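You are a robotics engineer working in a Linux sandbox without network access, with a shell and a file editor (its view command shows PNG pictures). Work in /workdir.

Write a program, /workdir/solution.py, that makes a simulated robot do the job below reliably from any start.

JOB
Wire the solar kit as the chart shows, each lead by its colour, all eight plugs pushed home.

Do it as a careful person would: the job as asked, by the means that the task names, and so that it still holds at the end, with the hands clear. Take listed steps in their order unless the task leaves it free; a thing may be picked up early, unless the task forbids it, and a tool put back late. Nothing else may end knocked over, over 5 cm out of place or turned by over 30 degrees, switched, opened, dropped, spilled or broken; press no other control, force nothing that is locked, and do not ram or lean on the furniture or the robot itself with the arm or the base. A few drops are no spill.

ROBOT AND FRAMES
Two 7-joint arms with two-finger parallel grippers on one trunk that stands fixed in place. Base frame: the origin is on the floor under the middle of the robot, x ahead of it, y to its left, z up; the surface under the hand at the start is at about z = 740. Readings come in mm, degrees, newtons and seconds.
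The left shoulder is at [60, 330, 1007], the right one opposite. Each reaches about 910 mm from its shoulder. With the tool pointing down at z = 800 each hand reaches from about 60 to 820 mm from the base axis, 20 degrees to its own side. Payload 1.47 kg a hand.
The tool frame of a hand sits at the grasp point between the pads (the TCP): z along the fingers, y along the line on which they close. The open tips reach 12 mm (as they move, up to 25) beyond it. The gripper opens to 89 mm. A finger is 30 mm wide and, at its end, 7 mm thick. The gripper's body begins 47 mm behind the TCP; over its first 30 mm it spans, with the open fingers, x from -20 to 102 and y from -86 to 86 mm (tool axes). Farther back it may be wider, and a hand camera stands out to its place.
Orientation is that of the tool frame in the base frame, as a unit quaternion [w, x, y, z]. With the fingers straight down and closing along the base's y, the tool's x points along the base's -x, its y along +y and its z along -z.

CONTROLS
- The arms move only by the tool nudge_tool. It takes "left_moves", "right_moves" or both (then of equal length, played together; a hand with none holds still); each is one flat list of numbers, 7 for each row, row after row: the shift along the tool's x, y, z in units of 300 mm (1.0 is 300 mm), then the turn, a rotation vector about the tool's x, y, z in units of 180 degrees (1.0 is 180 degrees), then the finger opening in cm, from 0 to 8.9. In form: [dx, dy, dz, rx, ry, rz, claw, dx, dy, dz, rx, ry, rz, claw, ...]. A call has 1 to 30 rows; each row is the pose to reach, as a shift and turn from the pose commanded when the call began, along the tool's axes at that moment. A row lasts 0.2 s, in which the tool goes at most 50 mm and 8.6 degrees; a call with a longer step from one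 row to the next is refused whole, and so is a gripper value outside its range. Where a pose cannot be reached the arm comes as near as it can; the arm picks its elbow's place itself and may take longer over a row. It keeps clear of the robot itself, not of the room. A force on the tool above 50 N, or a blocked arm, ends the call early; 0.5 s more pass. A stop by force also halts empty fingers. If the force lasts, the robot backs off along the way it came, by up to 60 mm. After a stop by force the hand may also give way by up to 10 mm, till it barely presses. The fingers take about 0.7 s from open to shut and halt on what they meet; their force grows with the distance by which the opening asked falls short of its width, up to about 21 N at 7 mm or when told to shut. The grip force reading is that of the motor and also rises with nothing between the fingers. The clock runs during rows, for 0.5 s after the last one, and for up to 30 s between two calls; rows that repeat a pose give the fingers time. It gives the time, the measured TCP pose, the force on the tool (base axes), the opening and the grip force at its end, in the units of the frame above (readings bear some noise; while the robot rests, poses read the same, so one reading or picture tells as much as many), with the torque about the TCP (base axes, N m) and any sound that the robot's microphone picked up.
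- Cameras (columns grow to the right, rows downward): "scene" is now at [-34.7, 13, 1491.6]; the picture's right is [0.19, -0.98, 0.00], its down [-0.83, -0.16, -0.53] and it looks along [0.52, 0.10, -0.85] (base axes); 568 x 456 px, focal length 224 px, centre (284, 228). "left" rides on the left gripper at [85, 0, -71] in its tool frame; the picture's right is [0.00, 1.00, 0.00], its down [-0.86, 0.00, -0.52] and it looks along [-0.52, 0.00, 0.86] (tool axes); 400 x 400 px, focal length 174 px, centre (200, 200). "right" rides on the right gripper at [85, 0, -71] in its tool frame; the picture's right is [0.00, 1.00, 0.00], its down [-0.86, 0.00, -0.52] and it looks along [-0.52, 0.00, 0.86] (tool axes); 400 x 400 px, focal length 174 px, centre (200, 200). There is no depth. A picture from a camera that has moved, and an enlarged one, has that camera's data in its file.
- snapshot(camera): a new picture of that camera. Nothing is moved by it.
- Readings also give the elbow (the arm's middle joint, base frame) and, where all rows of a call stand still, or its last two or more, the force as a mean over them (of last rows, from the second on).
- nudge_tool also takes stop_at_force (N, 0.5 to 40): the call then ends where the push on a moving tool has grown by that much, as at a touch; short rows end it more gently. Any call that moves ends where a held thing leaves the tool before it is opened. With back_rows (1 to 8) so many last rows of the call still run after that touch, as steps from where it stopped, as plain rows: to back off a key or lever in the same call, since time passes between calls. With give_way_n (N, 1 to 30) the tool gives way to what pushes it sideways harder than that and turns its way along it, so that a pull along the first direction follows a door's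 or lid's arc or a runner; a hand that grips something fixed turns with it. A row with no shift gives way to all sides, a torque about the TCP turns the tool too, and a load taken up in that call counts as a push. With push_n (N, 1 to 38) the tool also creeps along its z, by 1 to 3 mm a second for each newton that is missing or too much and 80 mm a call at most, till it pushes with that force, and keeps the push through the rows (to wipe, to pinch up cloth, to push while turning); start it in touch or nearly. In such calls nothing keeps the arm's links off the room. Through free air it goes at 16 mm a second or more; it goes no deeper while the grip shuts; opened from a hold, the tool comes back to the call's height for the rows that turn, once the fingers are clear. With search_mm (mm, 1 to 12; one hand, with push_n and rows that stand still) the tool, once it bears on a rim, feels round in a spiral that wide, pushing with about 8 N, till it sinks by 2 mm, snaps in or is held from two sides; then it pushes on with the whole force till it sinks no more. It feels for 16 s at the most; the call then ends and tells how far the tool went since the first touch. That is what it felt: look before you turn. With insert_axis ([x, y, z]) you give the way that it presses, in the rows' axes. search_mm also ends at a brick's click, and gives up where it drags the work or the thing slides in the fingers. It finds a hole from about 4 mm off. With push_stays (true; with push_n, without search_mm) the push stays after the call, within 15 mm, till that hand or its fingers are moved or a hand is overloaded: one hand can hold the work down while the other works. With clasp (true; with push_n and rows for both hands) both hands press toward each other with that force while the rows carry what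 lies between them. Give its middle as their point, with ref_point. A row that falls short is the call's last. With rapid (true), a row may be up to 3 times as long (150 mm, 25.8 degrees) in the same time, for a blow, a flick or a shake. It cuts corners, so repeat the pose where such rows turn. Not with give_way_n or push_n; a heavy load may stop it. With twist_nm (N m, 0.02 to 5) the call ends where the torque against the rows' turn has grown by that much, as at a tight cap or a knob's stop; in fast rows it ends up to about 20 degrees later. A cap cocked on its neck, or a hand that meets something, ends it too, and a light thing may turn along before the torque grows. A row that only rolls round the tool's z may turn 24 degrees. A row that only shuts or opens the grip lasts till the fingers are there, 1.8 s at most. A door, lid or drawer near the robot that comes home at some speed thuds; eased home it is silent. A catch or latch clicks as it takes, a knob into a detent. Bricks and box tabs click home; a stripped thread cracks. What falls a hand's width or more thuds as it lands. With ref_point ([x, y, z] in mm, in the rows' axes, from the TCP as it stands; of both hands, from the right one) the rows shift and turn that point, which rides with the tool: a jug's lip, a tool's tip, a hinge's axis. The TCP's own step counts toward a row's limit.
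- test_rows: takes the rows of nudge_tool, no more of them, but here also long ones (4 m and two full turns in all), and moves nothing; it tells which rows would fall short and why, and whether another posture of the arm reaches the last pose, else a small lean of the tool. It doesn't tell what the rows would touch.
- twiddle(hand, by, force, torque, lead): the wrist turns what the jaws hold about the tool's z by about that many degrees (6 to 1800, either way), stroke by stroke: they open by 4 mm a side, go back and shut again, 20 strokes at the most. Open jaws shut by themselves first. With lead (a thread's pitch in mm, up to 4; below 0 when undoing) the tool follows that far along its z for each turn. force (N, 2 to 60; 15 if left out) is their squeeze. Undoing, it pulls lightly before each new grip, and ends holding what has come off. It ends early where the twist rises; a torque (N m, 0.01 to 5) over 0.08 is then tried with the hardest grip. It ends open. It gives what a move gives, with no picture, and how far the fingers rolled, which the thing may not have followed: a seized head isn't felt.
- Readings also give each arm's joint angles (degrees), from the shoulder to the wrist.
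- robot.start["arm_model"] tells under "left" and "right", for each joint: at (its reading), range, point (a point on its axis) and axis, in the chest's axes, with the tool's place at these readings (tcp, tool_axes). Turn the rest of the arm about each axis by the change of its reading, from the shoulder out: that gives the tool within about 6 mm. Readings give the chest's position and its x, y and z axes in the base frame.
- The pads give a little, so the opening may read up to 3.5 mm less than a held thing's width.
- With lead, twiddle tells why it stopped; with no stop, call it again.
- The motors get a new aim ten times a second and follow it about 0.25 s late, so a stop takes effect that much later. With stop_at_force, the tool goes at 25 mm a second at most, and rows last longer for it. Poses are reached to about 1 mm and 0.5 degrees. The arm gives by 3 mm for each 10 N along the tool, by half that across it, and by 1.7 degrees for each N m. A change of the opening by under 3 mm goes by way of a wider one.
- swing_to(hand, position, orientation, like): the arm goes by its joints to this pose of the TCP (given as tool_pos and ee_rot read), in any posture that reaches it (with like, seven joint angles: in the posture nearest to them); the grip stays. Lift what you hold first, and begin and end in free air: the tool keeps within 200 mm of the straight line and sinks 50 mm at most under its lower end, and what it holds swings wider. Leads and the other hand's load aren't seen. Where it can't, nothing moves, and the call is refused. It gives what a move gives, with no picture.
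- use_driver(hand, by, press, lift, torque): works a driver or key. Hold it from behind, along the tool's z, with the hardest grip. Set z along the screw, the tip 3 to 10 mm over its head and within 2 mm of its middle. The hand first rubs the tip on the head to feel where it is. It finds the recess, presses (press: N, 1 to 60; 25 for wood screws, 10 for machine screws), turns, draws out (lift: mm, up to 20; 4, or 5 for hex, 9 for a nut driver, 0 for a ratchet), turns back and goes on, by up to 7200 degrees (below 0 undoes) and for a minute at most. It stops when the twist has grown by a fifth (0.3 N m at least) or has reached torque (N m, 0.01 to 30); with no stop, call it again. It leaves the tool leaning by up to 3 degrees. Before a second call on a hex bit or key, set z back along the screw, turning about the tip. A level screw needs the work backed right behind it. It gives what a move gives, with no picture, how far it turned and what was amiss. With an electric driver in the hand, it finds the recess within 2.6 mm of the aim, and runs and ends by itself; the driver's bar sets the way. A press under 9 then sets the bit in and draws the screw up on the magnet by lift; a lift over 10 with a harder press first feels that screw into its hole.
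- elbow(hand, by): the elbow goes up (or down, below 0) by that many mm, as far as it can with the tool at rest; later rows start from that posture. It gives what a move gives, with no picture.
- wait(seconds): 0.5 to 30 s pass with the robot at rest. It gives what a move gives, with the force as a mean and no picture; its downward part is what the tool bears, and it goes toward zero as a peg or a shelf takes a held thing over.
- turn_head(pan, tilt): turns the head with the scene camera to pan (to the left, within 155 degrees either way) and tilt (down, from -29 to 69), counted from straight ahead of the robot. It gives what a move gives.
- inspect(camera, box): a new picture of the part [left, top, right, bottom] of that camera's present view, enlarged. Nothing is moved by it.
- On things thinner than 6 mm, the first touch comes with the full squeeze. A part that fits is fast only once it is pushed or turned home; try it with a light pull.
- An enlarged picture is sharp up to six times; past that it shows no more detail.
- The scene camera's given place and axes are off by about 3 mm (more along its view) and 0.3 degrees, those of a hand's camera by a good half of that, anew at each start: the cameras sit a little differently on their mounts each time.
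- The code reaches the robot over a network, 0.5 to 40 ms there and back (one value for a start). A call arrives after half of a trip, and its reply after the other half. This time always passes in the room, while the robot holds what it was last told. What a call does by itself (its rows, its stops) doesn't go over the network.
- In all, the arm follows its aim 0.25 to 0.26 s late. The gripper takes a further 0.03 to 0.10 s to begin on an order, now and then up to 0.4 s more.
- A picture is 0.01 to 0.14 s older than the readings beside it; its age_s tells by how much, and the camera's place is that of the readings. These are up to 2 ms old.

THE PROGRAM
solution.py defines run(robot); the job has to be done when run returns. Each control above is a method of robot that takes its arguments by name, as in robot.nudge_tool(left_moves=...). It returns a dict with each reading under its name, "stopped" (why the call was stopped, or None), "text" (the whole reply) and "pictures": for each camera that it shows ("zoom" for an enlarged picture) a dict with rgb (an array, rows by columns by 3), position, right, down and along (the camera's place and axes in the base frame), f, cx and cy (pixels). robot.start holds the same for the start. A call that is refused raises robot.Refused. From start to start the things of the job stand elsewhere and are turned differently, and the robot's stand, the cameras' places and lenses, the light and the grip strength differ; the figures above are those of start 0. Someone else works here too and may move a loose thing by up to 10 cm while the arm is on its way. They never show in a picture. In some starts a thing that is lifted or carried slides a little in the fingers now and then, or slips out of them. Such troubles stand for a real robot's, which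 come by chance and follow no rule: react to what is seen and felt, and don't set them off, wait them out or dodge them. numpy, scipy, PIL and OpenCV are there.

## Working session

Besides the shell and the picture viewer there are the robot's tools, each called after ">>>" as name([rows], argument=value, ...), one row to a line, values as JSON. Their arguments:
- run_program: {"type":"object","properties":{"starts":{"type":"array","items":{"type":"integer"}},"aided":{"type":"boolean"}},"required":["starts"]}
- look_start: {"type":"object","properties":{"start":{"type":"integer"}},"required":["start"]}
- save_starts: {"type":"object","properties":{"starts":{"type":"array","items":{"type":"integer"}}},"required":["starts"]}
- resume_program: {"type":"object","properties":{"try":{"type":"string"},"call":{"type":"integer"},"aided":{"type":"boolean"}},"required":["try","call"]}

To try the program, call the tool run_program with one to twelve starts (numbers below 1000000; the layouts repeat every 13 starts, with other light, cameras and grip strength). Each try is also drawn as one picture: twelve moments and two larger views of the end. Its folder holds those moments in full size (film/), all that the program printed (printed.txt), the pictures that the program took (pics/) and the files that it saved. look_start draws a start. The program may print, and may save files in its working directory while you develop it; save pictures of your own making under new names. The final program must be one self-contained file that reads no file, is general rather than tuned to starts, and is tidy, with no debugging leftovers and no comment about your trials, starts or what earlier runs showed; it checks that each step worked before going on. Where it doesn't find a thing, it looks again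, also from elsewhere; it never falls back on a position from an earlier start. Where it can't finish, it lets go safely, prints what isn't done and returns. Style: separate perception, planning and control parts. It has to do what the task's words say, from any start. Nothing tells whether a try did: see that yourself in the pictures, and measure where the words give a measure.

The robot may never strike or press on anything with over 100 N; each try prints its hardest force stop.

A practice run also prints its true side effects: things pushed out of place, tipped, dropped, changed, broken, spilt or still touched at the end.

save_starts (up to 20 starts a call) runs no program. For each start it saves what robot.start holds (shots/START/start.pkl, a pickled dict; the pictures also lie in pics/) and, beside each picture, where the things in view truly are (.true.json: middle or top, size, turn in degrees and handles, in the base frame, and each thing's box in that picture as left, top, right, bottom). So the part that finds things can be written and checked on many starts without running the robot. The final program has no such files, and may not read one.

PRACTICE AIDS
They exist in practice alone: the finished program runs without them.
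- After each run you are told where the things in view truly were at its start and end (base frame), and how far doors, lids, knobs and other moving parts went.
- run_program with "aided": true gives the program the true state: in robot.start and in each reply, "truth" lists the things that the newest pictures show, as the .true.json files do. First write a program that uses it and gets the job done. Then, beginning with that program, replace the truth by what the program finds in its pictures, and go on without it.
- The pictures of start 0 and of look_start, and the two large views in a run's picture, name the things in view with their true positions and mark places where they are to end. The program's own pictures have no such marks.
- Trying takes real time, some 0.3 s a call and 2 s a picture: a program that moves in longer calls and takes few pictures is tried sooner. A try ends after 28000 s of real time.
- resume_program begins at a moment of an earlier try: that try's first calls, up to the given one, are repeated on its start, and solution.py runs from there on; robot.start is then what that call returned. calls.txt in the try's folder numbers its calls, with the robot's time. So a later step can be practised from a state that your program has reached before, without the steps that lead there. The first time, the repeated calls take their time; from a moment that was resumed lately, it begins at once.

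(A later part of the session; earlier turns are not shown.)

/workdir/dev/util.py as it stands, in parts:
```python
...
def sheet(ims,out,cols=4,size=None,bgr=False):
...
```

>>> run_program(starts=[14,15,16,17,18,19,20,21,22,23,24,25], aided=true)

```text
start 14: the program ran to its end; ended at 5 s after 24 calls; force stops 0; side effects: none; picture: runs/008_start14/film.png
truly, at the start (base frame, mm): red lead middle [418.0, 349.0, 743.0]; red plug middle [519.0, 437.0, 746.0], turned -69.0 degrees; red plug middle [547.0, 347.0, 746.0], turned -70.0 degrees; white lead middle [466.0, 269.0, 743.0]; white plug middle [598.0, 280.0, 746.0], turned -108.0 degrees; white plug middle [568.0, 184.0, 746.0], turned -108.0 degrees; blue lead middle [452.0, -17.0, 742.0]; blue plug middle [576.0, 27.0, 746.0], turned -92.0 degrees; blue plug middle [572.0, -72.0, 746.0], turned -92.0 degrees; orange lead middle [378.0, -79.0, 743.0]; orange plug middle [498.0, -23.0, 746.0], turned -87.0 degrees; orange plug middle [503.0, -122.0, 746.0], turned -87.0 degrees
truly, at the end (base frame, mm): red lead middle [418.0, 349.0, 743.0]; red plug middle [519.0, 437.0, 746.0], turned -69.0 degrees; red plug middle [547.0, 347.0, 746.0], turned -70.0 degrees; white lead middle [466.0, 269.0, 743.0]; white plug middle [598.0, 280.0, 746.0], turned -108.0 degrees; white plug middle [568.0, 184.0, 746.0], turned -108.0 degrees; blue lead middle [452.0, -17.0, 742.0]; blue plug middle [576.0, 27.0, 746.0], turned -92.0 degrees; blue plug middle [572.0, -72.0, 746.0], turned -92.0 degrees; orange lead middle [378.0, -79.0, 743.0]; orange plug middle [498.0, -23.0, 746.0], turned -87.0 degrees; orange plug middle [503.0, -122.0, 746.0], turned -87.0 degrees; lantern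 cell middle [433.0, -480.0, 769.0], turned -90.0 degrees; lantern cell middle [433.0, -525.0, 769.0], turned -90.0 degrees; lantern cell middle [433.0, -570.0, 769.0], turned -90.0 degrees; lamp tower middle [563.0, -490.0, 760.0], turned -90.0 degrees
, -4.0, 106.8, -0.9, 86.3, -141.6]
1.4 [51.4, -64.1, -44.2, 137.5, -39.1, 96.6, -156.5] [-64.3, 545.5, 1168.3]
3.1 [52.9, -63.1, -42.0, 139.4, -36.8, 94.8, -153.1] [-58.2, -544.4, 1174.7]
unit [650.51 134.44 810.  ]
red [519.0, 437.0, 746.0] 21.0 sock 651 379 left 'every row is in reach' ['every row is in reach']
red [519.0, 437.0, 746.0] 21.0 sock 651 379 right 'right hand would fall short: row 1, 2, 3, 4, 5 (row 1: the arm is stretched; short by 134.0 mm and 4.0 degrees; no clear posture reaches the last pose from here)' ['right hand would fall short']
red [547.0, 347.0, 746.0] 20.0 sock 651 209 left 'every row is in reach' ['every row is in reach']
red [547.0, 347.0, 746.0] 20.0 sock 651 209 right 'right hand would fall short: row 1, 2, 3, 4, 5 (row 1: the arm is stretched; short by 63.0 mm and 2.0 degrees; no clear posture reaches the last pose from here; it does with the tool turned by [29.0, 0.0, 8.0] degrees about the base axes)' ['right hand would fall short']
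white [598.0, 280.0, 746.0] -18.0 sock 651 159 left 'every row is in reach' ['every row is in reach']
white [598.0, 280.0, 746.0] -18.0 sock 651 159 right 'right hand would fall short: row 1, 2, 3, 4 (row 1: the arm is stretched; short by 75.0 mm and 3.0 degrees; another posture of the arm reaches the last pose)' ['right hand would fall short']
white [568.0, 184.0, 746.0] -18.0 sock 651 -111 left 'left hand would fall short: row 4, 5 (row 4: joint 1 at its end (1 is at the shoulder); short by 15.0 mm and 1.0 degrees; another posture of the arm reaches the last pose)' ['left hand would fall short']
white [568.0, 184.0, 746.0] -18.0 sock 651 -111 right 'every row is in reach' ['every row is in reach']
blue [576.0, 27.0, 746.0] -2.0 sock 651 109 left 'every row is in reach' ['every row is in reach']
blue [576.0, 27.0, 746.0] -2.0 sock 651 109 right 'every row is in reach' ['every row is in reach']
blue [572.0, -72.0, 746.0] -2.0 sock 651 -181 left 'every row is in reach' ['every row is in reach']
blue [572.0, -72.0, 746.0] -2.0 sock 651 -181 right 'every row is in reach' ['every row is in reach']
orange [498.0, -23.0, 746.0] 3.0 sock 651 59 left 'every row is in reach' ['every row is in reach']
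orange [498.0, -23.0, 746.0] 3.0 sock 651 59 right 'every row is in reach' ['every row is in reach']
orange [503.0, -122.0, 746.0] 3.0 sock 651 -41 left 'every row is in reach' ['every row is in reach']
orange [503.0, -122.0, 746.0] 3.0 sock 651 -41 right 'every row is in reach' ['every row is in reach']

start 15: the program ran to its end; ended at 5 s after 24 calls; force stops 0; side effects: none; picture: runs/008_start15/film.png
truly, at the start (base frame, mm): red lead middle [374.0, 370.0, 742.0]; red plug middle [501.0, 409.0, 746.0], turned -95.0 degrees; red plug middle [492.0, 309.0, 746.0], turned -95.0 degrees; white lead middle [280.0, 59.0, 742.0]; white plug middle [411.0, 81.0, 746.0], turned -103.0 degrees; white plug middle [388.0, -17.0, 746.0], turned -103.0 degrees; blue lead middle [279.0, 108.0, 743.0]; blue plug middle [409.0, 131.0, 746.0], turned -102.0 degrees; blue plug middle [388.0, 33.0, 746.0], turned -103.0 degrees; orange lead middle [263.0, -103.0, 742.0]; orange plug middle [395.0, -118.0, 746.0], turned -119.0 degrees; orange plug middle [346.0, -206.0, 746.0], turned -119.0 degrees
truly, at the end (base frame, mm): red lead middle [374.0, 370.0, 742.0]; red plug middle [501.0, 409.0, 746.0], turned -95.0 degrees; red plug middle [492.0, 309.0, 746.0], turned -95.0 degrees; white lead middle [280.0, 59.0, 742.0]; white plug middle [411.0, 81.0, 746.0], turned -103.0 degrees; white plug middle [388.0, -17.0, 746.0], turned -103.0 degrees; blue lead middle [279.0, 108.0, 743.0]; blue plug middle [409.0, 131.0, 746.0], turned -102.0 degrees; blue plug middle [388.0, 33.0, 746.0], turned -103.0 degrees; orange lead middle [263.0, -103.0, 742.0]; orange plug middle [395.0, -118.0, 746.0], turned -119.0 degrees; orange plug middle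 [346.0, -206.0, 746.0], turned -119.0 degrees; lantern cell middle [333.0, -530.0, 769.0], turned -90.0 degrees; lantern cell middle [333.0, -575.0, 769.0], turned -90.0 degrees; lamp tower middle [463.0, -540.0, 760.0], turned -90.0 degrees; lantern cell middle [333.0, -620.0, 769.0], turned -90.0 degrees
[74.7, -47.4, -39.6, 122.2, -28.2, 96.8, -138.2] [45.7, -15.7, -7.9, 117.0, -2.2, 78.6, -141.5]
1.9 [51.4, -64.2, -44.2, 137.7, -39.1, 96.4, -156.8] [-63.1, 546.4, 1167.5]
3.6 [52.9, -63.2, -42.3, 139.2, -36.7, 94.9, -153.3] [-59.4, -546.3, 1170.6]
unit [553.53  83.8  810.  ]
red [501.0, 409.0, 746.0] -5.0 sock 554 329 left 'every row is in reach' ['every row is in reach']
red [501.0, 409.0, 746.0] -5.0 sock 554 329 right 'right hand would fall short: row 1, 2, 3, 4, 5 (row 1: the arm is stretched; short by 124.0 mm and 2.0 degrees; no clear posture reaches the last pose from here; it does with the tool turned by [20.0, -21.0, 6.0] degrees about the base axes)' ['right hand would fall short']
red [492.0, 309.0, 746.0] -5.0 sock 554 159 left 'every row is in reach' ['every row is in reach']
red [492.0, 309.0, 746.0] -5.0 sock 554 159 right 'right hand would fall short: row 1, 2, 3 (row 1: the arm is stretched; short by 21.0 mm and 0.0 degrees; another posture of the arm reaches the last pose)' ['right hand would fall short']
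white [411.0, 81.0, 746.0] -13.0 sock 554 109 left 'every row is in reach' ['every row is in reach']
white [411.0, 81.0, 746.0] -13.0 sock 554 109 right 'every row is in reach' ['every row is in reach']
white [388.0, -17.0, 746.0] -13.0 sock 554 -161 left 'every row is in reach' ['every row is in reach']
white [388.0, -17.0, 746.0] -13.0 sock 554 -161 right 'every row is in reach' ['every row is in reach']
blue [409.0, 131.0, 746.0] -12.0 sock 554 59 left 'every row is in reach' ['every row is in reach']
blue [409.0, 131.0, 746.0] -12.0 sock 554 59 right 'every row is in reach' ['every row is in reach']
blue [388.0, 33.0, 746.0] -13.0 sock 554 -231 left 'every row is in reach' ['every row is in reach']
blue [388.0, 33.0, 746.0] -13.0 sock 554 -231 right 'every row is in reach' ['every row is in reach']
orange [395.0, -118.0, 746.0] -29.0 sock 554 9 left 'every row is in reach' ['every row is in reach']
orange [395.0, -118.0, 746.0] -29.0 sock 554 9 right 'every row is in reach' ['every row is in reach']
orange [346.0, -206.0, 746.0] -29.0 sock 554 -91 left 'every row is in reach' ['every row is in reach']
orange [346.0, -206.0, 746.0] -29.0 sock 554 -91 right 'every row is in reach' ['every row is in reach']

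start 16: the program ran to its end; ended at 5 s after 24 calls; force stops 0; side effects: none; picture: runs/008_start16/film.png
truly, at the start (base frame, mm): red lead middle [283.0, 289.0, 742.0]; red plug middle [387.0, 371.0, 746.0], turned -74.0 degrees; red plug middle [415.0, 275.0, 746.0], turned -74.0 degrees; white lead middle [283.0, 37.0, 743.0]; white plug middle [413.0, 69.0, 746.0], turned -91.0 degrees; white plug middle [395.0, -31.0, 746.0], turned -97.0 degrees; blue lead middle [283.0, 50.0, 744.0]; blue plug middle [404.0, 117.0, 746.0], turned -83.0 degrees; blue plug middle [402.0, 22.0, 746.0], turned -82.0 degrees; orange lead middle [279.0, -291.0, 742.0]; orange plug middle [349.0, -178.0, 746.0], turned -54.0 degrees; orange plug middle [408.0, -260.0, 746.0], turned -54.0 degrees
truly, at the end (base frame, mm): red lead middle [283.0, 289.0, 742.0]; red plug middle [387.0, 371.0, 746.0], turned -74.0 degrees; red plug middle [415.0, 275.0, 746.0], turned -74.0 degrees; white lead middle [283.0, 37.0, 743.0]; white plug middle [413.0, 69.0, 746.0], turned -91.0 degrees; white plug middle [395.0, -31.0, 746.0], turned -97.0 degrees; blue lead middle [283.0, 50.0, 744.0]; blue plug middle [404.0, 117.0, 746.0], turned -83.0 degrees; blue plug middle [402.0, 22.0, 746.0], turned -82.0 degrees; orange lead middle [279.0, -291.0, 742.0]; orange plug middle [349.0, -178.0, 746.0], turned -54.0 degrees; orange plug middle [408.0, -260.0, 746.0], turned -54.0 degrees; lantern cell middle [333.0, -530.0, 769.0], turned -90.0 degrees; lantern cell middle [333.0, -575.0, 769.0], turned -90.0 degrees; lamp tower middle [463.0, -540.0, 760.0], turned -90.0 degrees; lantern cell middle [333.0, -620.0, 769.0], turned -90.0 degrees
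[76.9, -39.8, -40.0, 113.1, -24.6, 98.6, -139.7] [54.0, -19.3, -15.9, 115.6, -5.2, 83.1, -140.4]
1.2 [51.4, -64.3, -44.4, 137.7, -39.1, 96.5, -157.0] [-66.1, 547.1, 1168.5]
2.8 [53.0, -63.2, -42.2, 139.4, -36.8, 95.0, -153.1] [-61.5, -546.0, 1171.4]
unit [548.61  90.78 810.  ]
red [387.0, 371.0, 746.0] 16.0 sock 549 336 left 'every row is in reach' ['every row is in reach']
red [387.0, 371.0, 746.0] 16.0 sock 549 336 right 'right hand would fall short: row 1, 2, 3, 4, 5 (row 1: the arm would meet the other arm; short by 50.0 mm and 1.0 degrees; no clear posture reaches the last pose from here)' ['right hand would fall short']
red [415.0, 275.0, 746.0] 16.0 sock 549 166 left 'every row is in reach' ['every row is in reach']
red [415.0, 275.0, 746.0] 16.0 sock 549 166 right 'every row is in reach' ['every row is in reach']
white [413.0, 69.0, 746.0] -1.0 sock 549 116 left 'every row is in reach' ['every row is in reach']
white [413.0, 69.0, 746.0] -1.0 sock 549 116 right 'every row is in reach' ['every row is in reach']
white [395.0, -31.0, 746.0] -7.0 sock 549 -154 left 'every row is in reach' ['every row is in reach']
white [395.0, -31.0, 746.0] -7.0 sock 549 -154 right 'every row is in reach' ['every row is in reach']
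blue [404.0, 117.0, 746.0] 7.0 sock 549 66 left 'every row is in reach' ['every row is in reach']
blue [404.0, 117.0, 746.0] 7.0 sock 549 66 right 'every row is in reach' ['every row is in reach']
blue [402.0, 22.0, 746.0] 8.0 sock 549 -224 left 'every row is in reach' ['every row is in reach']
blue [402.0, 22.0, 746.0] 8.0 sock 549 -224 right 'every row is in reach' ['every row is in reach']
orange [349.0, -178.0, 746.0] 36.0 sock 549 16 left 'every row is in reach' ['every row is in reach']
orange [349.0, -178.0, 746.0] 36.0 sock 549 16 right 'every row is in reach' ['every row is in reach']
orange [408.0, -260.0, 746.0] 36.0 sock 549 -84 left 'left hand would fall short: row 1, 2, 3 (row 1: the arm would meet the other arm; short by 28.0 mm and 2.0 degrees; another posture of the arm reaches the last pose)' ['left hand would fall short']
orange [408.0, -260.0, 746.0] 36.0 sock 549 -84 right 'every row is in reach' ['every row is in reach']

start 17: the program ran to its end; ended at 4 s after 24 calls; force stops 0; side effects: none; picture: runs/008_start17/film.png
truly, at the start (base frame, mm): red lead middle [316.0, 223.0, 742.0]; red plug middle [453.0, 227.0, 746.0], turned -110.0 degrees; red plug middle [404.0, 122.0, 746.0], turned -111.0 degrees; white lead middle [363.0, 113.0, 743.0]; white plug middle [488.0, 160.0, 746.0], turned -93.0 degrees; white plug middle [484.0, 60.0, 746.0], turned -91.0 degrees; blue lead middle [275.0, 4.0, 743.0]; blue plug middle [339.0, 119.0, 746.0], turned -46.0 degrees; blue plug middle [401.0, 42.0, 746.0], turned -52.0 degrees; orange lead middle [331.0, -176.0, 742.0]; orange plug middle [450.0, -119.0, 746.0], turned -87.0 degrees; orange plug middle [456.0, -219.0, 746.0], turned -87.0 degrees
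truly, at the end (base frame, mm): red lead middle [316.0, 223.0, 742.0]; red plug middle [453.0, 227.0, 746.0], turned -110.0 degrees; red plug middle [404.0, 122.0, 746.0], turned -111.0 degrees; white lead middle [363.0, 113.0, 743.0]; white plug middle [488.0, 160.0, 746.0], turned -93.0 degrees; white plug middle [484.0, 60.0, 746.0], turned -91.0 degrees; blue lead middle [275.0, 4.0, 743.0]; blue plug middle [339.0, 119.0, 746.0], turned -46.0 degrees; blue plug middle [401.0, 42.0, 746.0], turned -52.0 degrees; orange lead middle [331.0, -176.0, 742.0]; orange plug middle [450.0, -119.0, 746.0], turned -87.0 degrees; orange plug middle [456.0, -219.0, 746.0], turned -87.0 degrees; lantern cell middle [333.0, -530.0, 769.0], turned -90.0 degrees; lantern cell middle [333.0, -575.0, 769.0], turned -90.0 degrees; lamp tower middle [463.0, -540.0, 760.0], turned -90.0 degrees; lantern cell middle [333.0, -620.0, 769.0], turned -90.0 degrees
[51.3, -31.7, -26.8, 116.3, -13.7, 92.6, -152.5] [42.6, -13.5, -4.2, 114.6, -1.0, 78.8, -141.3]
1.4 [51.4, -64.1, -44.3, 137.7, -39.2, 96.5, -156.9] [-66.2, 543.3, 1168.9]
3.0 [53.0, -63.0, -42.1, 139.3, -36.8, 94.9, -153.0] [-57.2, -544.5, 1176.9]
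unit [557.45  86.84 810.  ]
red [453.0, 227.0, 746.0] -20.0 sock 557 332 left 'every row is in reach' ['every row is in reach']
red [453.0, 227.0, 746.0] -20.0 sock 557 332 right 'right hand would fall short: row 4, 5 (row 4: the arm is stretched; short by 39.0 mm and 7.0 degrees; no clear posture reaches the last pose from here)' ['right hand would fall short']
red [404.0, 122.0, 746.0] -21.0 sock 557 162 left 'every row is in reach' ['every row is in reach']
red [404.0, 122.0, 746.0] -21.0 sock 557 162 right 'every row is in reach' ['every row is in reach']
white [488.0, 160.0, 746.0] -3.0 sock 557 112 left 'every row is in reach' ['every row is in reach']
white [488.0, 160.0, 746.0] -3.0 sock 557 112 right 'every row is in reach' ['every row is in reach']
white [484.0, 60.0, 746.0] -1.0 sock 557 -158 left 'every row is in reach' ['every row is in reach']
white [484.0, 60.0, 746.0] -1.0 sock 557 -158 right 'every row is in reach' ['every row is in reach']
blue [339.0, 119.0, 746.0] 44.0 sock 557 62 left 'every row is in reach' ['every row is in reach']
blue [339.0, 119.0, 746.0] 44.0 sock 557 62 right 'every row is in reach' ['every row is in reach']
blue [401.0, 42.0, 746.0] 38.0 sock 557 -228 left 'every row is in reach' ['every row is in reach']
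blue [401.0, 42.0, 746.0] 38.0 sock 557 -228 right 'every row is in reach' ['every row is in reach']
orange [450.0, -119.0, 746.0] 3.0 sock 557 12 left 'every row is in reach' ['every row is in reach']
orange [450.0, -119.0, 746.0] 3.0 sock 557 12 right 'every row is in reach' ['every row is in reach']
orange [456.0, -219.0, 746.0] 3.0 sock 557 -88 left 'every row is in reach' ['every row is in reach']
orange [456.0, -219.0, 746.0] 3.0 sock 557 -88 right 'every row is in reach' ['every row is in reach']

start 18: the program ran to its end; ended at 5 s after 24 calls; force stops 0; side effects: none; picture: runs/008_start18/film.png
truly, at the start (base frame, mm): red lead middle [365.0, 356.0, 742.0]; red plug middle [481.0, 419.0, 746.0], turned -84.0 degrees; red plug middle [493.0, 320.0, 746.0], turned -84.0 degrees; white lead middle [358.0, 186.0, 742.0]; white plug middle [491.0, 187.0, 746.0], turned -112.0 degrees; white plug middle [453.0, 94.0, 746.0], turned -112.0 degrees; blue lead middle [330.0, -36.0, 742.0]; blue plug middle [448.0, 24.0, 746.0], turned -85.0 degrees; blue plug middle [457.0, -76.0, 746.0], turned -85.0 degrees; orange lead middle [287.0, -176.0, 742.0]; orange plug middle [418.0, -154.0, 746.0], turned -103.0 degrees; orange plug middle [395.0, -252.0, 746.0], turned -103.0 degrees
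truly, at the end (base frame, mm): red lead middle [365.0, 356.0, 742.0]; red plug middle [481.0, 419.0, 746.0], turned -84.0 degrees; red plug middle [493.0, 320.0, 746.0], turned -84.0 degrees; white lead middle [358.0, 186.0, 742.0]; white plug middle [491.0, 187.0, 746.0], turned -112.0 degrees; white plug middle [453.0, 94.0, 746.0], turned -112.0 degrees; blue lead middle [330.0, -36.0, 742.0]; blue plug middle [448.0, 24.0, 746.0], turned -85.0 degrees; blue plug middle [457.0, -76.0, 746.0], turned -85.0 degrees; orange lead middle [287.0, -176.0, 742.0]; orange plug middle [418.0, -154.0, 746.0], turned -103.0 degrees; orange plug middle [395.0, -252.0, 746.0], turned -103.0 degrees; lantern cell middle [333.0, -530.0, 769.0], turned -90.0 degrees; lantern cell middle [333.0, -575.0, 769.0], turned -90.0 degrees; lamp tower middle [463.0, -540.0, 760.0], turned -90.0 degrees; lantern cell middle [333.0, -620.0, 769.0], turned -90.0 degrees
[55.6, -25.1, -29.8, 121.9, -12.3, 80.4, -149.7] [49.8, -17.6, -12.0, 116.7, -3.7, 80.5, -141.1]
1.6 [51.2, -64.2, -44.1, 137.7, -39.2, 96.4, -157.0] [-68.2, 544.4, 1170.2]
3.2 [52.9, -63.0, -42.1, 139.3, -36.7, 94.8, -152.9] [-57.5, -546.3, 1175.8]
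unit [553.76  86.56 810.  ]
red [481.0, 419.0, 746.0] 6.0 sock 554 332 left 'every row is in reach' ['every row is in reach']
red [481.0, 419.0, 746.0] 6.0 sock 554 332 right 'right hand would fall short: row 1, 2, 3, 4, 5 (row 1: the arm is stretched; short by 111.0 mm and 2.0 degrees; no clear posture reaches the last pose from here; it does with the tool turned by [20.0, -21.0, 6.0] degrees about the base axes)' ['right hand would fall short']
red [493.0, 320.0, 746.0] 6.0 sock 554 162 left 'every row is in reach' ['every row is in reach']
red [493.0, 320.0, 746.0] 6.0 sock 554 162 right 'right hand would fall short: row 1, 2, 3 (row 1: the arm is stretched; short by 13.0 mm and 0.0 degrees; another posture of the arm reaches the last pose)' ['right hand would fall short']
white [491.0, 187.0, 746.0] -22.0 sock 554 112 left 'every row is in reach' ['every row is in reach']
white [491.0, 187.0, 746.0] -22.0 sock 554 112 right 'every row is in reach' ['every row is in reach']
white [453.0, 94.0, 746.0] -22.0 sock 554 -158 left 'every row is in reach' ['every row is in reach']
white [453.0, 94.0, 746.0] -22.0 sock 554 -158 right 'every row is in reach' ['every row is in reach']
blue [448.0, 24.0, 746.0] 5.0 sock 554 62 left 'every row is in reach' ['every row is in reach']
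blue [448.0, 24.0, 746.0] 5.0 sock 554 62 right 'every row is in reach' ['every row is in reach']
blue [457.0, -76.0, 746.0] 5.0 sock 554 -228 left 'every row is in reach' ['every row is in reach']
blue [457.0, -76.0, 746.0] 5.0 sock 554 -228 right 'every row is in reach' ['every row is in reach']
orange [418.0, -154.0, 746.0] -13.0 sock 554 12 left 'every row is in reach' ['every row is in reach']
orange [418.0, -154.0, 746.0] -13.0 sock 554 12 right 'every row is in reach' ['every row is in reach']
orange [395.0, -252.0, 746.0] -13.0 sock 554 -88 left 'every row is in reach' ['every row is in reach']
orange [395.0, -252.0, 746.0] -13.0 sock 554 -88 right 'every row is in reach' ['every row is in reach']

start 19: the program ran to its end; ended at 5 s after 24 calls; force stops 0; side effects: none; picture: runs/008_start19/film.png
truly, at the start (base frame, mm): red lead middle [335.0, 267.0, 743.0]; red plug middle [468.0, 301.0, 746.0], turned -93.0 degrees; red plug middle [445.0, 201.0, 746.0], turned -96.0 degrees; white lead middle [302.0, 181.0, 742.0]; white plug middle [414.0, 253.0, 746.0], turned -80.0 degrees; white plug middle [432.0, 154.0, 746.0], turned -80.0 degrees; blue lead middle [266.0, 25.0, 742.0]; blue plug middle [390.0, 73.0, 746.0], turned -91.0 degrees; blue plug middle [388.0, -28.0, 746.0], turned -91.0 degrees; orange lead middle [274.0, -153.0, 742.0]; orange plug middle [401.0, -116.0, 746.0], turned -96.0 degrees; orange plug middle [390.0, -216.0, 746.0], turned -96.0 degrees
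truly, at the end (base frame, mm): red lead middle [335.0, 267.0, 743.0]; red plug middle [468.0, 301.0, 746.0], turned -93.0 degrees; red plug middle [445.0, 201.0, 746.0], turned -96.0 degrees; white lead middle [302.0, 181.0, 742.0]; white plug middle [414.0, 253.0, 746.0], turned -80.0 degrees; white plug middle [432.0, 154.0, 746.0], turned -80.0 degrees; blue lead middle [266.0, 25.0, 742.0]; blue plug middle [390.0, 73.0, 746.0], turned -91.0 degrees; blue plug middle [388.0, -28.0, 746.0], turned -91.0 degrees; orange lead middle [274.0, -153.0, 742.0]; orange plug middle [401.0, -116.0, 746.0], turned -96.0 degrees; orange plug middle [390.0, -216.0, 746.0], turned -96.0 degrees; lantern cell middle [333.0, -480.0, 769.0], turned -90.0 degrees; lantern cell middle [333.0, -525.0, 769.0], turned -90.0 degrees; lantern cell middle [333.0, -570.0, 769.0], turned -90.0 degrees; lamp tower middle [463.0, -490.0, 760.0], turned -90.0 degrees
[51.4, -31.5, -26.9, 116.3, -13.7, 92.3, -152.4] [37.7, -7.6, 3.4, 106.5, 0.5, 81.0, -139.0]
1.5 [51.4, -63.9, -44.3, 137.5, -39.0, 96.5, -156.7] [-64.1, 543.5, 1169.6]
3.4 [52.9, -62.8, -42.2, 139.1, -36.5, 95.0, -153.0] [-59.9, -545.4, 1174.1]
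unit [550.86 136.96 810.  ]
red [468.0, 301.0, 746.0] -3.0 sock 551 382 left 'every row is in reach' ['every row is in reach']
red [468.0, 301.0, 746.0] -3.0 sock 551 382 right 'right hand would fall short: row 4, 5 (row 4: the arm is stretched; short by 76.0 mm and 3.0 degrees; no clear posture reaches the last pose from here)' ['right hand would fall short']
red [445.0, 201.0, 746.0] -6.0 sock 551 212 left 'every row is in reach' ['every row is in reach']
red [445.0, 201.0, 746.0] -6.0 sock 551 212 right 'every row is in reach' ['every row is in reach']
white [414.0, 253.0, 746.0] 10.0 sock 551 162 left 'every row is in reach' ['every row is in reach']
white [414.0, 253.0, 746.0] 10.0 sock 551 162 right 'every row is in reach' ['every row is in reach']
white [432.0, 154.0, 746.0] 10.0 sock 551 -108 left 'every row is in reach' ['every row is in reach']
white [432.0, 154.0, 746.0] 10.0 sock 551 -108 right 'every row is in reach' ['every row is in reach']
blue [390.0, 73.0, 746.0] -1.0 sock 551 112 left 'every row is in reach' ['every row is in reach']
blue [390.0, 73.0, 746.0] -1.0 sock 551 112 right 'every row is in reach' ['every row is in reach']
blue [388.0, -28.0, 746.0] -1.0 sock 551 -178 left 'every row is in reach' ['every row is in reach']
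blue [388.0, -28.0, 746.0] -1.0 sock 551 -178 right 'every row is in reach' ['every row is in reach']
orange [401.0, -116.0, 746.0] -6.0 sock 551 62 left 'every row is in reach' ['every row is in reach']
orange [401.0, -116.0, 746.0] -6.0 sock 551 62 right 'every row is in reach' ['every row is in reach']
orange [390.0, -216.0, 746.0] -6.0 sock 551 -38 left 'every row is in reach' ['every row is in reach']
orange [390.0, -216.0, 746.0] -6.0 sock 551 -38 right 'every row is in reach' ['every row is in reach']

start 20: the program ran to its end; ended at 5 s after 24 calls; force stops 0; side effects: none; picture: runs/008_start20/film.png
truly, at the start (base frame, mm): red lead middle [456.0, 180.0, 742.0]; red plug middle [572.0, 245.0, 746.0], turned -83.0 degrees; red plug middle [584.0, 145.0, 746.0], turned -83.0 degrees; white lead middle [450.0, 58.0, 742.0]; white plug middle [581.0, 77.0, 746.0], turned -104.0 degrees; white plug middle [557.0, -20.0, 746.0], turned -104.0 degrees; blue lead middle [451.0, -10.0, 743.0]; blue plug middle [577.0, 30.0, 746.0], turned -94.0 degrees; blue plug middle [570.0, -69.0, 746.0], turned -94.0 degrees; orange lead middle [372.0, -130.0, 742.0]; orange plug middle [504.0, -119.0, 746.0], turned -108.0 degrees; orange plug middle [474.0, -215.0, 746.0], turned -108.0 degrees
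truly, at the end (base frame, mm): red lead middle [456.0, 180.0, 742.0]; red plug middle [572.0, 245.0, 746.0], turned -83.0 degrees; red plug middle [584.0, 145.0, 746.0], turned -83.0 degrees; white lead middle [450.0, 58.0, 742.0]; white plug middle [581.0, 77.0, 746.0], turned -104.0 degrees; white plug middle [557.0, -20.0, 746.0], turned -104.0 degrees; blue lead middle [451.0, -10.0, 743.0]; blue plug middle [577.0, 30.0, 746.0], turned -94.0 degrees; blue plug middle [570.0, -69.0, 746.0], turned -94.0 degrees; orange lead middle [372.0, -130.0, 742.0]; orange plug middle [504.0, -119.0, 746.0], turned -108.0 degrees; orange plug middle [474.0, -215.0, 746.0], turned -108.0 degrees; lantern cell middle [433.0, -530.0, 769.0], turned -90.0 degrees; lantern cell middle [433.0, -575.0, 769.0], turned -90.0 degrees; lantern cell middle [433.0, -620.0, 769.0], turned -90.0 degrees; lamp tower middle [563.0, -540.0, 760.0], turned -90.0 degrees
[68.7, -33.7, -27.8, 118.0, -15.0, 92.5, -135.6] [52.3, -16.0, -13.5, 107.3, -3.7, 88.2, -140.6]
1.3 [51.4, -64.1, -44.4, 137.5, -39.0, 96.4, -157.1] [-66.0, 544.0, 1168.2]
3.1 [53.1, -63.0, -42.0, 139.3, -36.9, 95.0, -153.1] [-57.7, -545.5, 1171.3]
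unit [650.41  88.89 810.  ]
red [572.0, 245.0, 746.0] 7.0 sock 650 334 left 'every row is in reach' ['every row is in reach']
red [572.0, 245.0, 746.0] 7.0 sock 650 334 right 'right hand would fall short: row 4, 5 (row 4: the arm is stretched; short by 85.0 mm and 7.0 degrees; no clear posture reaches the last pose from here)' ['right hand would fall short']
red [584.0, 145.0, 746.0] 7.0 sock 650 164 left 'every row is in reach' ['every row is in reach']
red [584.0, 145.0, 746.0] 7.0 sock 650 164 right 'every row is in reach' ['every row is in reach']
white [581.0, 77.0, 746.0] -14.0 sock 650 114 left 'every row is in reach' ['every row is in reach']
white [581.0, 77.0, 746.0] -14.0 sock 650 114 right 'every row is in reach' ['every row is in reach']
white [557.0, -20.0, 746.0] -14.0 sock 650 -156 left 'every row is in reach' ['every row is in reach']
white [557.0, -20.0, 746.0] -14.0 sock 650 -156 right 'every row is in reach' ['every row is in reach']
blue [577.0, 30.0, 746.0] -4.0 sock 650 64 left 'every row is in reach' ['every row is in reach']
blue [577.0, 30.0, 746.0] -4.0 sock 650 64 right 'every row is in reach' ['every row is in reach']
blue [570.0, -69.0, 746.0] -4.0 sock 650 -226 left 'left hand would fall short: row 5 (row 5: the arm is stretched; short by 46.0 mm and 0.0 degrees; no clear posture reaches the last pose from here; it does with the tool turned by [-29.0, 0.0, -8.0] degrees about the base axes)' ['left hand would fall short']
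blue [570.0, -69.0, 746.0] -4.0 sock 650 -226 right 'every row is in reach' ['every row is in reach']
orange [504.0, -119.0, 746.0] -18.0 sock 650 14 left 'every row is in reach' ['every row is in reach']
orange [504.0, -119.0, 746.0] -18.0 sock 650 14 right 'every row is in reach' ['every row is in reach']
orange [474.0, -215.0, 746.0] -18.0 sock 650 -86 left 'every row is in reach' ['every row is in reach']
orange [474.0, -215.0, 746.0] -18.0 sock 650 -86 right 'every row is in reach' ['every row is in reach']

start 21: the program ran to its end; ended at 5 s after 24 calls; force stops 0; side effects: none; picture: runs/008_start21/film.png
truly, at the start (base frame, mm): red lead middle [261.0, 261.0, 743.0]; red plug middle [388.0, 315.0, 746.0], turned -88.0 degrees; red plug middle [378.0, 217.0, 746.0], turned -89.0 degrees; white lead middle [348.0, 70.0, 742.0]; white plug middle [429.0, 175.0, 746.0], turned -60.0 degrees; white plug middle [479.0, 88.0, 746.0], turned -60.0 degrees; blue lead middle [274.0, 145.0, 744.0]; blue plug middle [405.0, 124.0, 746.0], turned -120.0 degrees; blue plug middle [353.0, 39.0, 746.0], turned -122.0 degrees; orange lead middle [263.0, -132.0, 742.0]; orange plug middle [378.0, -66.0, 746.0], turned -82.0 degrees; orange plug middle [391.0, -165.0, 746.0], turned -82.0 degrees
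truly, at the end (base frame, mm): red lead middle [261.0, 261.0, 743.0]; red plug middle [388.0, 315.0, 746.0], turned -88.0 degrees; red plug middle [378.0, 217.0, 746.0], turned -89.0 degrees; white lead middle [348.0, 70.0, 742.0]; white plug middle [429.0, 175.0, 746.0], turned -60.0 degrees; white plug middle [479.0, 88.0, 746.0], turned -60.0 degrees; blue lead middle [274.0, 145.0, 744.0]; blue plug middle [405.0, 124.0, 746.0], turned -120.0 degrees; blue plug middle [353.0, 39.0, 746.0], turned -122.0 degrees; orange lead middle [263.0, -132.0, 742.0]; orange plug middle [378.0, -66.0, 746.0], turned -82.0 degrees; orange plug middle [391.0, -165.0, 746.0], turned -82.0 degrees; lantern cell middle [333.0, -530.0, 769.0], turned -90.0 degrees; lantern cell middle [333.0, -575.0, 769.0], turned -90.0 degrees; lamp tower middle [463.0, -540.0, 760.0], turned -90.0 degrees; lantern cell middle [333.0, -620.0, 769.0], turned -90.0 degrees
[64.6, -33.9, -48.6, 120.1, -24.8, 84.4, -156.1] [45.5, -15.3, -7.5, 115.6, -2.0, 79.6, -141.4]
1.3 [51.2, -64.5, -44.3, 137.8, -39.3, 96.3, -156.9] [-68.9, 544.4, 1167.7]
3.0 [53.1, -62.9, -42.2, 139.2, -36.7, 95.0, -153.1] [-57.9, -546.3, 1168.9]
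unit [559.86  93.37 810.  ]
red [388.0, 315.0, 746.0] 2.0 sock 560 338 left 'every row is in reach' ['every row is in reach']
red [388.0, 315.0, 746.0] 2.0 sock 560 338 right 'right hand would fall short: row 1, 3, 4, 5 (row 1: the arm would meet the other arm; short by 8.0 mm and 0.0 degrees; no clear posture reaches the last pose from here)' ['right hand would fall short']
red [378.0, 217.0, 746.0] 1.0 sock 560 168 left 'every row is in reach' ['every row is in reach']
red [378.0, 217.0, 746.0] 1.0 sock 560 168 right 'every row is in reach' ['every row is in reach']
white [429.0, 175.0, 746.0] 30.0 sock 560 118 left 'every row is in reach' ['every row is in reach']
white [429.0, 175.0, 746.0] 30.0 sock 560 118 right 'every row is in reach' ['every row is in reach']
white [479.0, 88.0, 746.0] 30.0 sock 560 -152 left 'every row is in reach' ['every row is in reach']
white [479.0, 88.0, 746.0] 30.0 sock 560 -152 right 'every row is in reach' ['every row is in reach']
blue [405.0, 124.0, 746.0] -30.0 sock 560 68 left 'every row is in reach' ['every row is in reach']
blue [405.0, 124.0, 746.0] -30.0 sock 560 68 right 'every row is in reach' ['every row is in reach']
blue [353.0, 39.0, 746.0] -32.0 sock 560 -222 left 'every row is in reach' ['every row is in reach']
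blue [353.0, 39.0, 746.0] -32.0 sock 560 -222 right 'every row is in reach' ['every row is in reach']
orange [378.0, -66.0, 746.0] 8.0 sock 560 18 left 'every row is in reach' ['every row is in reach']
orange [378.0, -66.0, 746.0] 8.0 sock 560 18 right 'every row is in reach' ['every row is in reach']
orange [391.0, -165.0, 746.0] 8.0 sock 560 -82 left 'every row is in reach' ['every row is in reach']
orange [391.0, -165.0, 746.0] 8.0 sock 560 -82 right 'every row is in reach' ['every row is in reach']

start 22: the program ran to its end; ended at 6 s after 24 calls; force stops 0; side effects: none; picture: runs/008_start22/film.png
truly, at the start (base frame, mm): red lead middle [314.0, 326.0, 742.0]; red plug middle [426.0, 397.0, 746.0], turned -80.0 degrees; red plug middle [444.0, 298.0, 746.0], turned -80.0 degrees; white lead middle [337.0, 201.0, 742.0]; white plug middle [464.0, 239.0, 746.0], turned -95.0 degrees; white plug middle [454.0, 140.0, 746.0], turned -95.0 degrees; blue lead middle [367.0, 30.0, 742.0]; blue plug middle [492.0, 75.0, 746.0], turned -92.0 degrees; blue plug middle [488.0, -25.0, 746.0], turned -92.0 degrees; orange lead middle [281.0, -275.0, 742.0]; orange plug middle [367.0, -174.0, 746.0], turned -63.0 degrees; orange plug middle [413.0, -264.0, 746.0], turned -63.0 degrees
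truly, at the end (base frame, mm): red lead middle [314.0, 326.0, 742.0]; red plug middle [426.0, 397.0, 746.0], turned -80.0 degrees; red plug middle [444.0, 298.0, 746.0], turned -80.0 degrees; white lead middle [337.0, 201.0, 742.0]; white plug middle [464.0, 239.0, 746.0], turned -95.0 degrees; white plug middle [454.0, 140.0, 746.0], turned -95.0 degrees; blue lead middle [367.0, 30.0, 742.0]; blue plug middle [492.0, 75.0, 746.0], turned -92.0 degrees; blue plug middle [488.0, -25.0, 746.0], turned -92.0 degrees; orange lead middle [281.0, -275.0, 742.0]; orange plug middle [367.0, -174.0, 746.0], turned -63.0 degrees; orange plug middle [413.0, -264.0, 746.0], turned -63.0 degrees; lantern cell middle [333.0, -530.0, 769.0], turned -90.0 degrees; lantern cell middle [333.0, -575.0, 769.0], turned -90.0 degrees; lamp tower middle [463.0, -540.0, 760.0], turned -90.0 degrees; lantern cell middle [333.0, -620.0, 769.0], turned -90.0 degrees
[85.0, -35.4, -48.1, 117.8, -25.6, 87.8, -136.2] [82.5, -19.9, -48.2, 112.4, -14.9, 81.4, -141.7]
2.1 [51.5, -63.9, -44.2, 137.6, -39.2, 96.4, -156.7] [-66.6, 545.1, 1170.3]
3.8 [56.8, -65.8, -43.2, 138.8, -38.9, 97.6, -150.4] [-49.4, -561.5, 1162.5]
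unit [558.15  87.06 810.  ]
red [426.0, 397.0, 746.0] 10.0 sock 558 332 left 'every row is in reach' ['every row is in reach']
red [426.0, 397.0, 746.0] 10.0 sock 558 332 right 'right hand would fall short: row 1, 2, 3, 4, 5 (row 1: the arm would meet the other arm; short by 84.0 mm and 2.0 degrees; no clear posture reaches the last pose from here)' ['right hand would fall short']
red [444.0, 298.0, 746.0] 10.0 sock 558 162 left 'every row is in reach' ['every row is in reach']
red [444.0, 298.0, 746.0] 10.0 sock 558 162 right 'every row is in reach' ['every row is in reach']
white [464.0, 239.0, 746.0] -5.0 sock 558 112 left 'every row is in reach' ['every row is in reach']
white [464.0, 239.0, 746.0] -5.0 sock 558 112 right 'every row is in reach' ['every row is in reach']
white [454.0, 140.0, 746.0] -5.0 sock 558 -158 left 'every row is in reach' ['every row is in reach']
white [454.0, 140.0, 746.0] -5.0 sock 558 -158 right 'every row is in reach' ['every row is in reach']
blue [492.0, 75.0, 746.0] -2.0 sock 558 62 left 'every row is in reach' ['every row is in reach']
blue [492.0, 75.0, 746.0] -2.0 sock 558 62 right 'every row is in reach' ['every row is in reach']
blue [488.0, -25.0, 746.0] -2.0 sock 558 -228 left 'every row is in reach' ['every row is in reach']
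blue [488.0, -25.0, 746.0] -2.0 sock 558 -228 right 'every row is in reach' ['every row is in reach']
orange [367.0, -174.0, 746.0] 27.0 sock 558 12 left 'every row is in reach' ['every row is in reach']
orange [367.0, -174.0, 746.0] 27.0 sock 558 12 right 'every row is in reach' ['every row is in reach']
orange [413.0, -264.0, 746.0] 27.0 sock 558 -88 left 'left hand would fall short: row 1, 2, 3 (row 1: the arm would meet the other arm; short by 20.0 mm and 1.0 degrees; another posture of the arm reaches the last pose)' ['left hand would fall short']
orange [413.0, -264.0, 746.0] 27.0 sock 558 -88 right 'every row is in reach' ['every row is in reach']

start 23: the program ran to its end; ended at 6 s after 24 calls; force stops 0; side effects: none; picture: runs/008_start23/film.png
truly, at the start (base frame, mm): red lead middle [277.0, 341.0, 742.0]; red plug middle [407.0, 319.0, 746.0], turned -122.0 degrees; red plug middle [355.0, 234.0, 746.0], turned -122.0 degrees; white lead middle [361.0, 52.0, 742.0]; white plug middle [490.0, 75.0, 746.0], turned -100.0 degrees; white plug middle [471.0, -23.0, 746.0], turned -98.0 degrees; blue lead middle [294.0, 53.0, 743.0]; blue plug middle [380.0, 139.0, 746.0], turned -67.0 degrees; blue plug middle [432.0, 62.0, 746.0], turned -75.0 degrees; orange lead middle [326.0, -198.0, 742.0]; orange plug middle [452.0, -158.0, 746.0], turned -95.0 degrees; orange plug middle [444.0, -258.0, 746.0], turned -95.0 degrees
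truly, at the end (base frame, mm): red lead middle [277.0, 341.0, 742.0]; red plug middle [407.0, 319.0, 746.0], turned -122.0 degrees; red plug middle [355.0, 234.0, 746.0], turned -122.0 degrees; white lead middle [361.0, 52.0, 742.0]; white plug middle [490.0, 75.0, 746.0], turned -100.0 degrees; white plug middle [471.0, -23.0, 746.0], turned -98.0 degrees; blue lead middle [294.0, 53.0, 743.0]; blue plug middle [380.0, 139.0, 746.0], turned -67.0 degrees; blue plug middle [432.0, 62.0, 746.0], turned -75.0 degrees; orange lead middle [326.0, -198.0, 742.0]; orange plug middle [452.0, -158.0, 746.0], turned -95.0 degrees; orange plug middle [444.0, -258.0, 746.0], turned -95.0 degrees; lantern cell middle [333.0, -530.0, 769.0], turned -90.0 degrees; lantern cell middle [333.0, -575.0, 769.0], turned -90.0 degrees; lamp tower middle [463.0, -540.0, 760.0], turned -90.0 degrees; lantern cell middle [333.0, -620.0, 769.0], turned -90.0 degrees
[76.4, -39.6, -43.8, 124.5, -26.3, 86.7, -138.5] [53.4, -17.4, -14.8, 115.3, -4.4, 81.6, -140.2]
2.0 [51.6, -64.1, -44.2, 137.5, -39.2, 96.5, -156.7] [-66.1, 546.6, 1167.3]
3.6 [52.8, -62.8, -41.9, 139.3, -36.7, 94.8, -152.8] [-58.6, -549.1, 1174.0]
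unit [550.31  86.05 810.  ]
red [407.0, 319.0, 746.0] -32.0 sock 550 331 left 'every row is in reach' ['every row is in reach']
red [407.0, 319.0, 746.0] -32.0 sock 550 331 right 'right hand would fall short: row 1, 2, 3, 4, 5 (row 1: the arm would meet the other arm; short by 56.0 mm and 2.0 degrees; no clear posture reaches the last pose from here; it does with the tool turned by [21.0, -21.0, 6.0] degrees about the base axes)' ['right hand would fall short']
red [355.0, 234.0, 746.0] -32.0 sock 550 161 left 'every row is in reach' ['every row is in reach']
red [355.0, 234.0, 746.0] -32.0 sock 550 161 right 'every row is in reach' ['every row is in reach']
white [490.0, 75.0, 746.0] -10.0 sock 550 111 left 'every row is in reach' ['every row is in reach']
white [490.0, 75.0, 746.0] -10.0 sock 550 111 right 'every row is in reach' ['every row is in reach']
white [471.0, -23.0, 746.0] -8.0 sock 550 -159 left 'every row is in reach' ['every row is in reach']
white [471.0, -23.0, 746.0] -8.0 sock 550 -159 right 'every row is in reach' ['every row is in reach']
blue [380.0, 139.0, 746.0] 23.0 sock 550 61 left 'every row is in reach' ['every row is in reach']
blue [380.0, 139.0, 746.0] 23.0 sock 550 61 right 'every row is in reach' ['every row is in reach']
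blue [432.0, 62.0, 746.0] 15.0 sock 550 -229 left 'every row is in reach' ['every row is in reach']
blue [432.0, 62.0, 746.0] 15.0 sock 550 -229 right 'every row is in reach' ['every row is in reach']
orange [452.0, -158.0, 746.0] -5.0 sock 550 11 left 'every row is in reach' ['every row is in reach']
orange [452.0, -158.0, 746.0] -5.0 sock 550 11 right 'every row is in reach' ['every row is in reach']
orange [444.0, -258.0, 746.0] -5.0 sock 550 -89 left 'every row is in reach' ['every row is in reach']
orange [444.0, -258.0, 746.0] -5.0 sock 550 -89 right 'every row is in reach' ['every row is in reach']

start 24: the program ran to its end; ended at 4 s after 24 calls; force stops 0; side effects: none; picture: runs/008_start24/film.png
truly, at the start (base frame, mm): red lead middle [247.0, 267.0, 742.0]; red plug middle [377.0, 243.0, 746.0], turned -123.0 degrees; red plug middle [323.0, 159.0, 746.0], turned -123.0 degrees; white lead middle [338.0, -4.0, 743.0]; white plug middle [458.0, 49.0, 746.0], turned -86.0 degrees; white plug middle [464.0, -51.0, 746.0], turned -87.0 degrees; blue lead middle [328.0, -67.0, 742.0]; blue plug middle [446.0, -12.0, 746.0], turned -85.0 degrees; blue plug middle [454.0, -112.0, 746.0], turned -85.0 degrees; orange lead middle [343.0, -199.0, 742.0]; orange plug middle [473.0, -176.0, 746.0], turned -102.0 degrees; orange plug middle [452.0, -274.0, 746.0], turned -102.0 degrees
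truly, at the end (base frame, mm): red lead middle [247.0, 267.0, 742.0]; red plug middle [377.0, 243.0, 746.0], turned -123.0 degrees; red plug middle [323.0, 159.0, 746.0], turned -123.0 degrees; white lead middle [338.0, -4.0, 743.0]; white plug middle [458.0, 49.0, 746.0], turned -86.0 degrees; white plug middle [464.0, -51.0, 746.0], turned -87.0 degrees; blue lead middle [328.0, -67.0, 742.0]; blue plug middle [446.0, -12.0, 746.0], turned -85.0 degrees; blue plug middle [454.0, -112.0, 746.0], turned -85.0 degrees; orange lead middle [343.0, -199.0, 742.0]; orange plug middle [473.0, -176.0, 746.0], turned -102.0 degrees; orange plug middle [452.0, -274.0, 746.0], turned -102.0 degrees; lantern cell middle [333.0, -530.0, 769.0], turned -90.0 degrees; lantern cell middle [333.0, -575.0, 769.0], turned -90.0 degrees; lamp tower middle [463.0, -540.0, 760.0], turned -90.0 degrees; lantern cell middle [333.0, -620.0, 769.0], turned -90.0 degrees
[52.6, -30.5, -28.5, 123.0, -14.1, 84.5, -151.1] [34.3, -8.9, 4.3, 95.8, 0.7, 93.0, -141.4]
1.4 [51.5, -64.3, -44.4, 137.5, -39.1, 96.5, -156.8] [-66.2, 545.7, 1166.2]
3.1 [53.1, -62.9, -42.2, 139.2, -36.8, 95.0, -153.0] [-57.8, -543.9, 1173.3]
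unit [556.23  84.   810.  ]
red [377.0, 243.0, 746.0] -33.0 sock 556 329 left 'every row is in reach' ['every row is in reach']
red [377.0, 243.0, 746.0] -33.0 sock 556 329 right 'right hand would fall short: row 4, 5 (row 4: the arm is stretched; short by 46.0 mm and 10.0 degrees; no clear posture reaches the last pose from here)' ['right hand would fall short']
red [323.0, 159.0, 746.0] -33.0 sock 556 159 left 'every row is in reach' ['every row is in reach']
red [323.0, 159.0, 746.0] -33.0 sock 556 159 right 'every row is in reach' ['every row is in reach']
white [458.0, 49.0, 746.0] 4.0 sock 556 109 left 'every row is in reach' ['every row is in reach']
white [458.0, 49.0, 746.0] 4.0 sock 556 109 right 'every row is in reach' ['every row is in reach']
white [464.0, -51.0, 746.0] 3.0 sock 556 -161 left 'every row is in reach' ['every row is in reach']
white [464.0, -51.0, 746.0] 3.0 sock 556 -161 right 'every row is in reach' ['every row is in reach']
blue [446.0, -12.0, 746.0] 5.0 sock 556 59 left 'every row is in reach' ['every row is in reach']
blue [446.0, -12.0, 746.0] 5.0 sock 556 59 right 'every row is in reach' ['every row is in reach']
blue [454.0, -112.0, 746.0] 5.0 sock 556 -231 left 'every row is in reach' ['every row is in reach']
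blue [454.0, -112.0, 746.0] 5.0 sock 556 -231 right 'every row is in reach' ['every row is in reach']
orange [473.0, -176.0, 746.0] -12.0 sock 556 9 left 'every row is in reach' ['every row is in reach']
orange [473.0, -176.0, 746.0] -12.0 sock 556 9 right 'every row is in reach' ['every row is in reach']
orange [452.0, -274.0, 746.0] -12.0 sock 556 -91 left 'every row is in reach' ['every row is in reach']
orange [452.0, -274.0, 746.0] -12.0 sock 556 -91 right 'every row is in reach' ['every row is in reach']

start 25: the program ran to its end; ended at 4 s after 24 calls; force stops 0; side effects: none; picture: runs/008_start25/film.png
truly, at the start (base frame, mm): red lead middle [275.0, 306.0, 743.0]; red plug middle [407.0, 311.0, 746.0], turned -110.0 degrees; red plug middle [373.0, 217.0, 746.0], turned -110.0 degrees; white lead middle [375.0, 194.0, 742.0]; white plug middle [503.0, 226.0, 746.0], turned -98.0 degrees; white plug middle [489.0, 127.0, 746.0], turned -98.0 degrees; blue lead middle [329.0, -105.0, 743.0]; blue plug middle [400.0, 1.0, 746.0], turned -61.0 degrees; blue plug middle [466.0, -80.0, 746.0], turned -60.0 degrees; orange lead middle [311.0, -138.0, 743.0]; orange plug middle [442.0, -135.0, 746.0], turned -110.0 degrees; orange plug middle [409.0, -229.0, 746.0], turned -110.0 degrees
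truly, at the end (base frame, mm): red lead middle [275.0, 306.0, 743.0]; red plug middle [407.0, 311.0, 746.0], turned -110.0 degrees; red plug middle [373.0, 217.0, 746.0], turned -110.0 degrees; white lead middle [375.0, 194.0, 742.0]; white plug middle [503.0, 226.0, 746.0], turned -98.0 degrees; white plug middle [489.0, 127.0, 746.0], turned -98.0 degrees; blue lead middle [329.0, -105.0, 743.0]; blue plug middle [400.0, 1.0, 746.0], turned -61.0 degrees; blue plug middle [466.0, -80.0, 746.0], turned -60.0 degrees; orange lead middle [311.0, -138.0, 743.0]; orange plug middle [442.0, -135.0, 746.0], turned -110.0 degrees; orange plug middle [409.0, -229.0, 746.0], turned -110.0 degrees; lantern cell middle [333.0, -530.0, 769.0], turned -90.0 degrees; lantern cell middle [333.0, -575.0, 769.0], turned -90.0 degrees; lamp tower middle [463.0, -540.0, 760.0], turned -90.0 degrees; lantern cell middle [333.0, -620.0, 769.0], turned -90.0 degrees
[63.5, -35.4, -24.3, 116.7, -13.8, 96.0, -138.2] [58.2, -20.3, -19.3, 108.8, -6.6, 90.4, -140.0]
1.3 [51.3, -64.4, -44.3, 137.6, -39.1, 96.4, -156.9] [-65.5, 544.5, 1165.2]
3.0 [53.0, -63.2, -42.0, 139.5, -37.0, 95.0, -153.0] [-56.7, -547.0, 1175.0]
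unit [552.2   84.37 810.  ]
red [407.0, 311.0, 746.0] -20.0 sock 552 329 left 'every row is in reach' ['every row is in reach']
red [407.0, 311.0, 746.0] -20.0 sock 552 329 right 'right hand would fall short: row 1, 2, 3, 4, 5 (row 1: the arm would meet the other arm; short by 36.0 mm and 1.0 degrees; no clear posture reaches the last pose from here; it does with the tool turned by [20.0, -21.0, 6.0] degrees about the base axes)' ['right hand would fall short']
red [373.0, 217.0, 746.0] -20.0 sock 552 159 left 'every row is in reach' ['every row is in reach']
red [373.0, 217.0, 746.0] -20.0 sock 552 159 right 'every row is in reach' ['every row is in reach']
white [503.0, 226.0, 746.0] -8.0 sock 552 109 left 'every row is in reach' ['every row is in reach']
white [503.0, 226.0, 746.0] -8.0 sock 552 109 right 'every row is in reach' ['every row is in reach']
white [489.0, 127.0, 746.0] -8.0 sock 552 -161 left 'every row is in reach' ['every row is in reach']
white [489.0, 127.0, 746.0] -8.0 sock 552 -161 right 'every row is in reach' ['every row is in reach']
blue [400.0, 1.0, 746.0] 29.0 sock 552 59 left 'every row is in reach' ['every row is in reach']
blue [400.0, 1.0, 746.0] 29.0 sock 552 59 right 'every row is in reach' ['every row is in reach']
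blue [466.0, -80.0, 746.0] 30.0 sock 552 -231 left 'every row is in reach' ['every row is in reach']
blue [466.0, -80.0, 746.0] 30.0 sock 552 -231 right 'every row is in reach' ['every row is in reach']
orange [442.0, -135.0, 746.0] -20.0 sock 552 9 left 'every row is in reach' ['every row is in reach']
orange [442.0, -135.0, 746.0] -20.0 sock 552 9 right 'every row is in reach' ['every row is in reach']
orange [409.0, -229.0, 746.0] -20.0 sock 552 -91 left 'every row is in reach' ['every row is in reach']
orange [409.0, -229.0, 746.0] -20.0 sock 552 -91 right 'every row is in reach' ['every row is in reach']
```

```bash
cd /workdir/dev; python3 -c "
from util import *
ims=[]
for s in (14,19,24):
    fs=sorted(glob.glob(f'../runs/008_start{s}/pics/*.png'))[3:]
    ims+=[fs[0],fs[1],fs[3],fs[4]]
sheet(ims,'../v.png',4,400)
"
```

```text
(no output)
```

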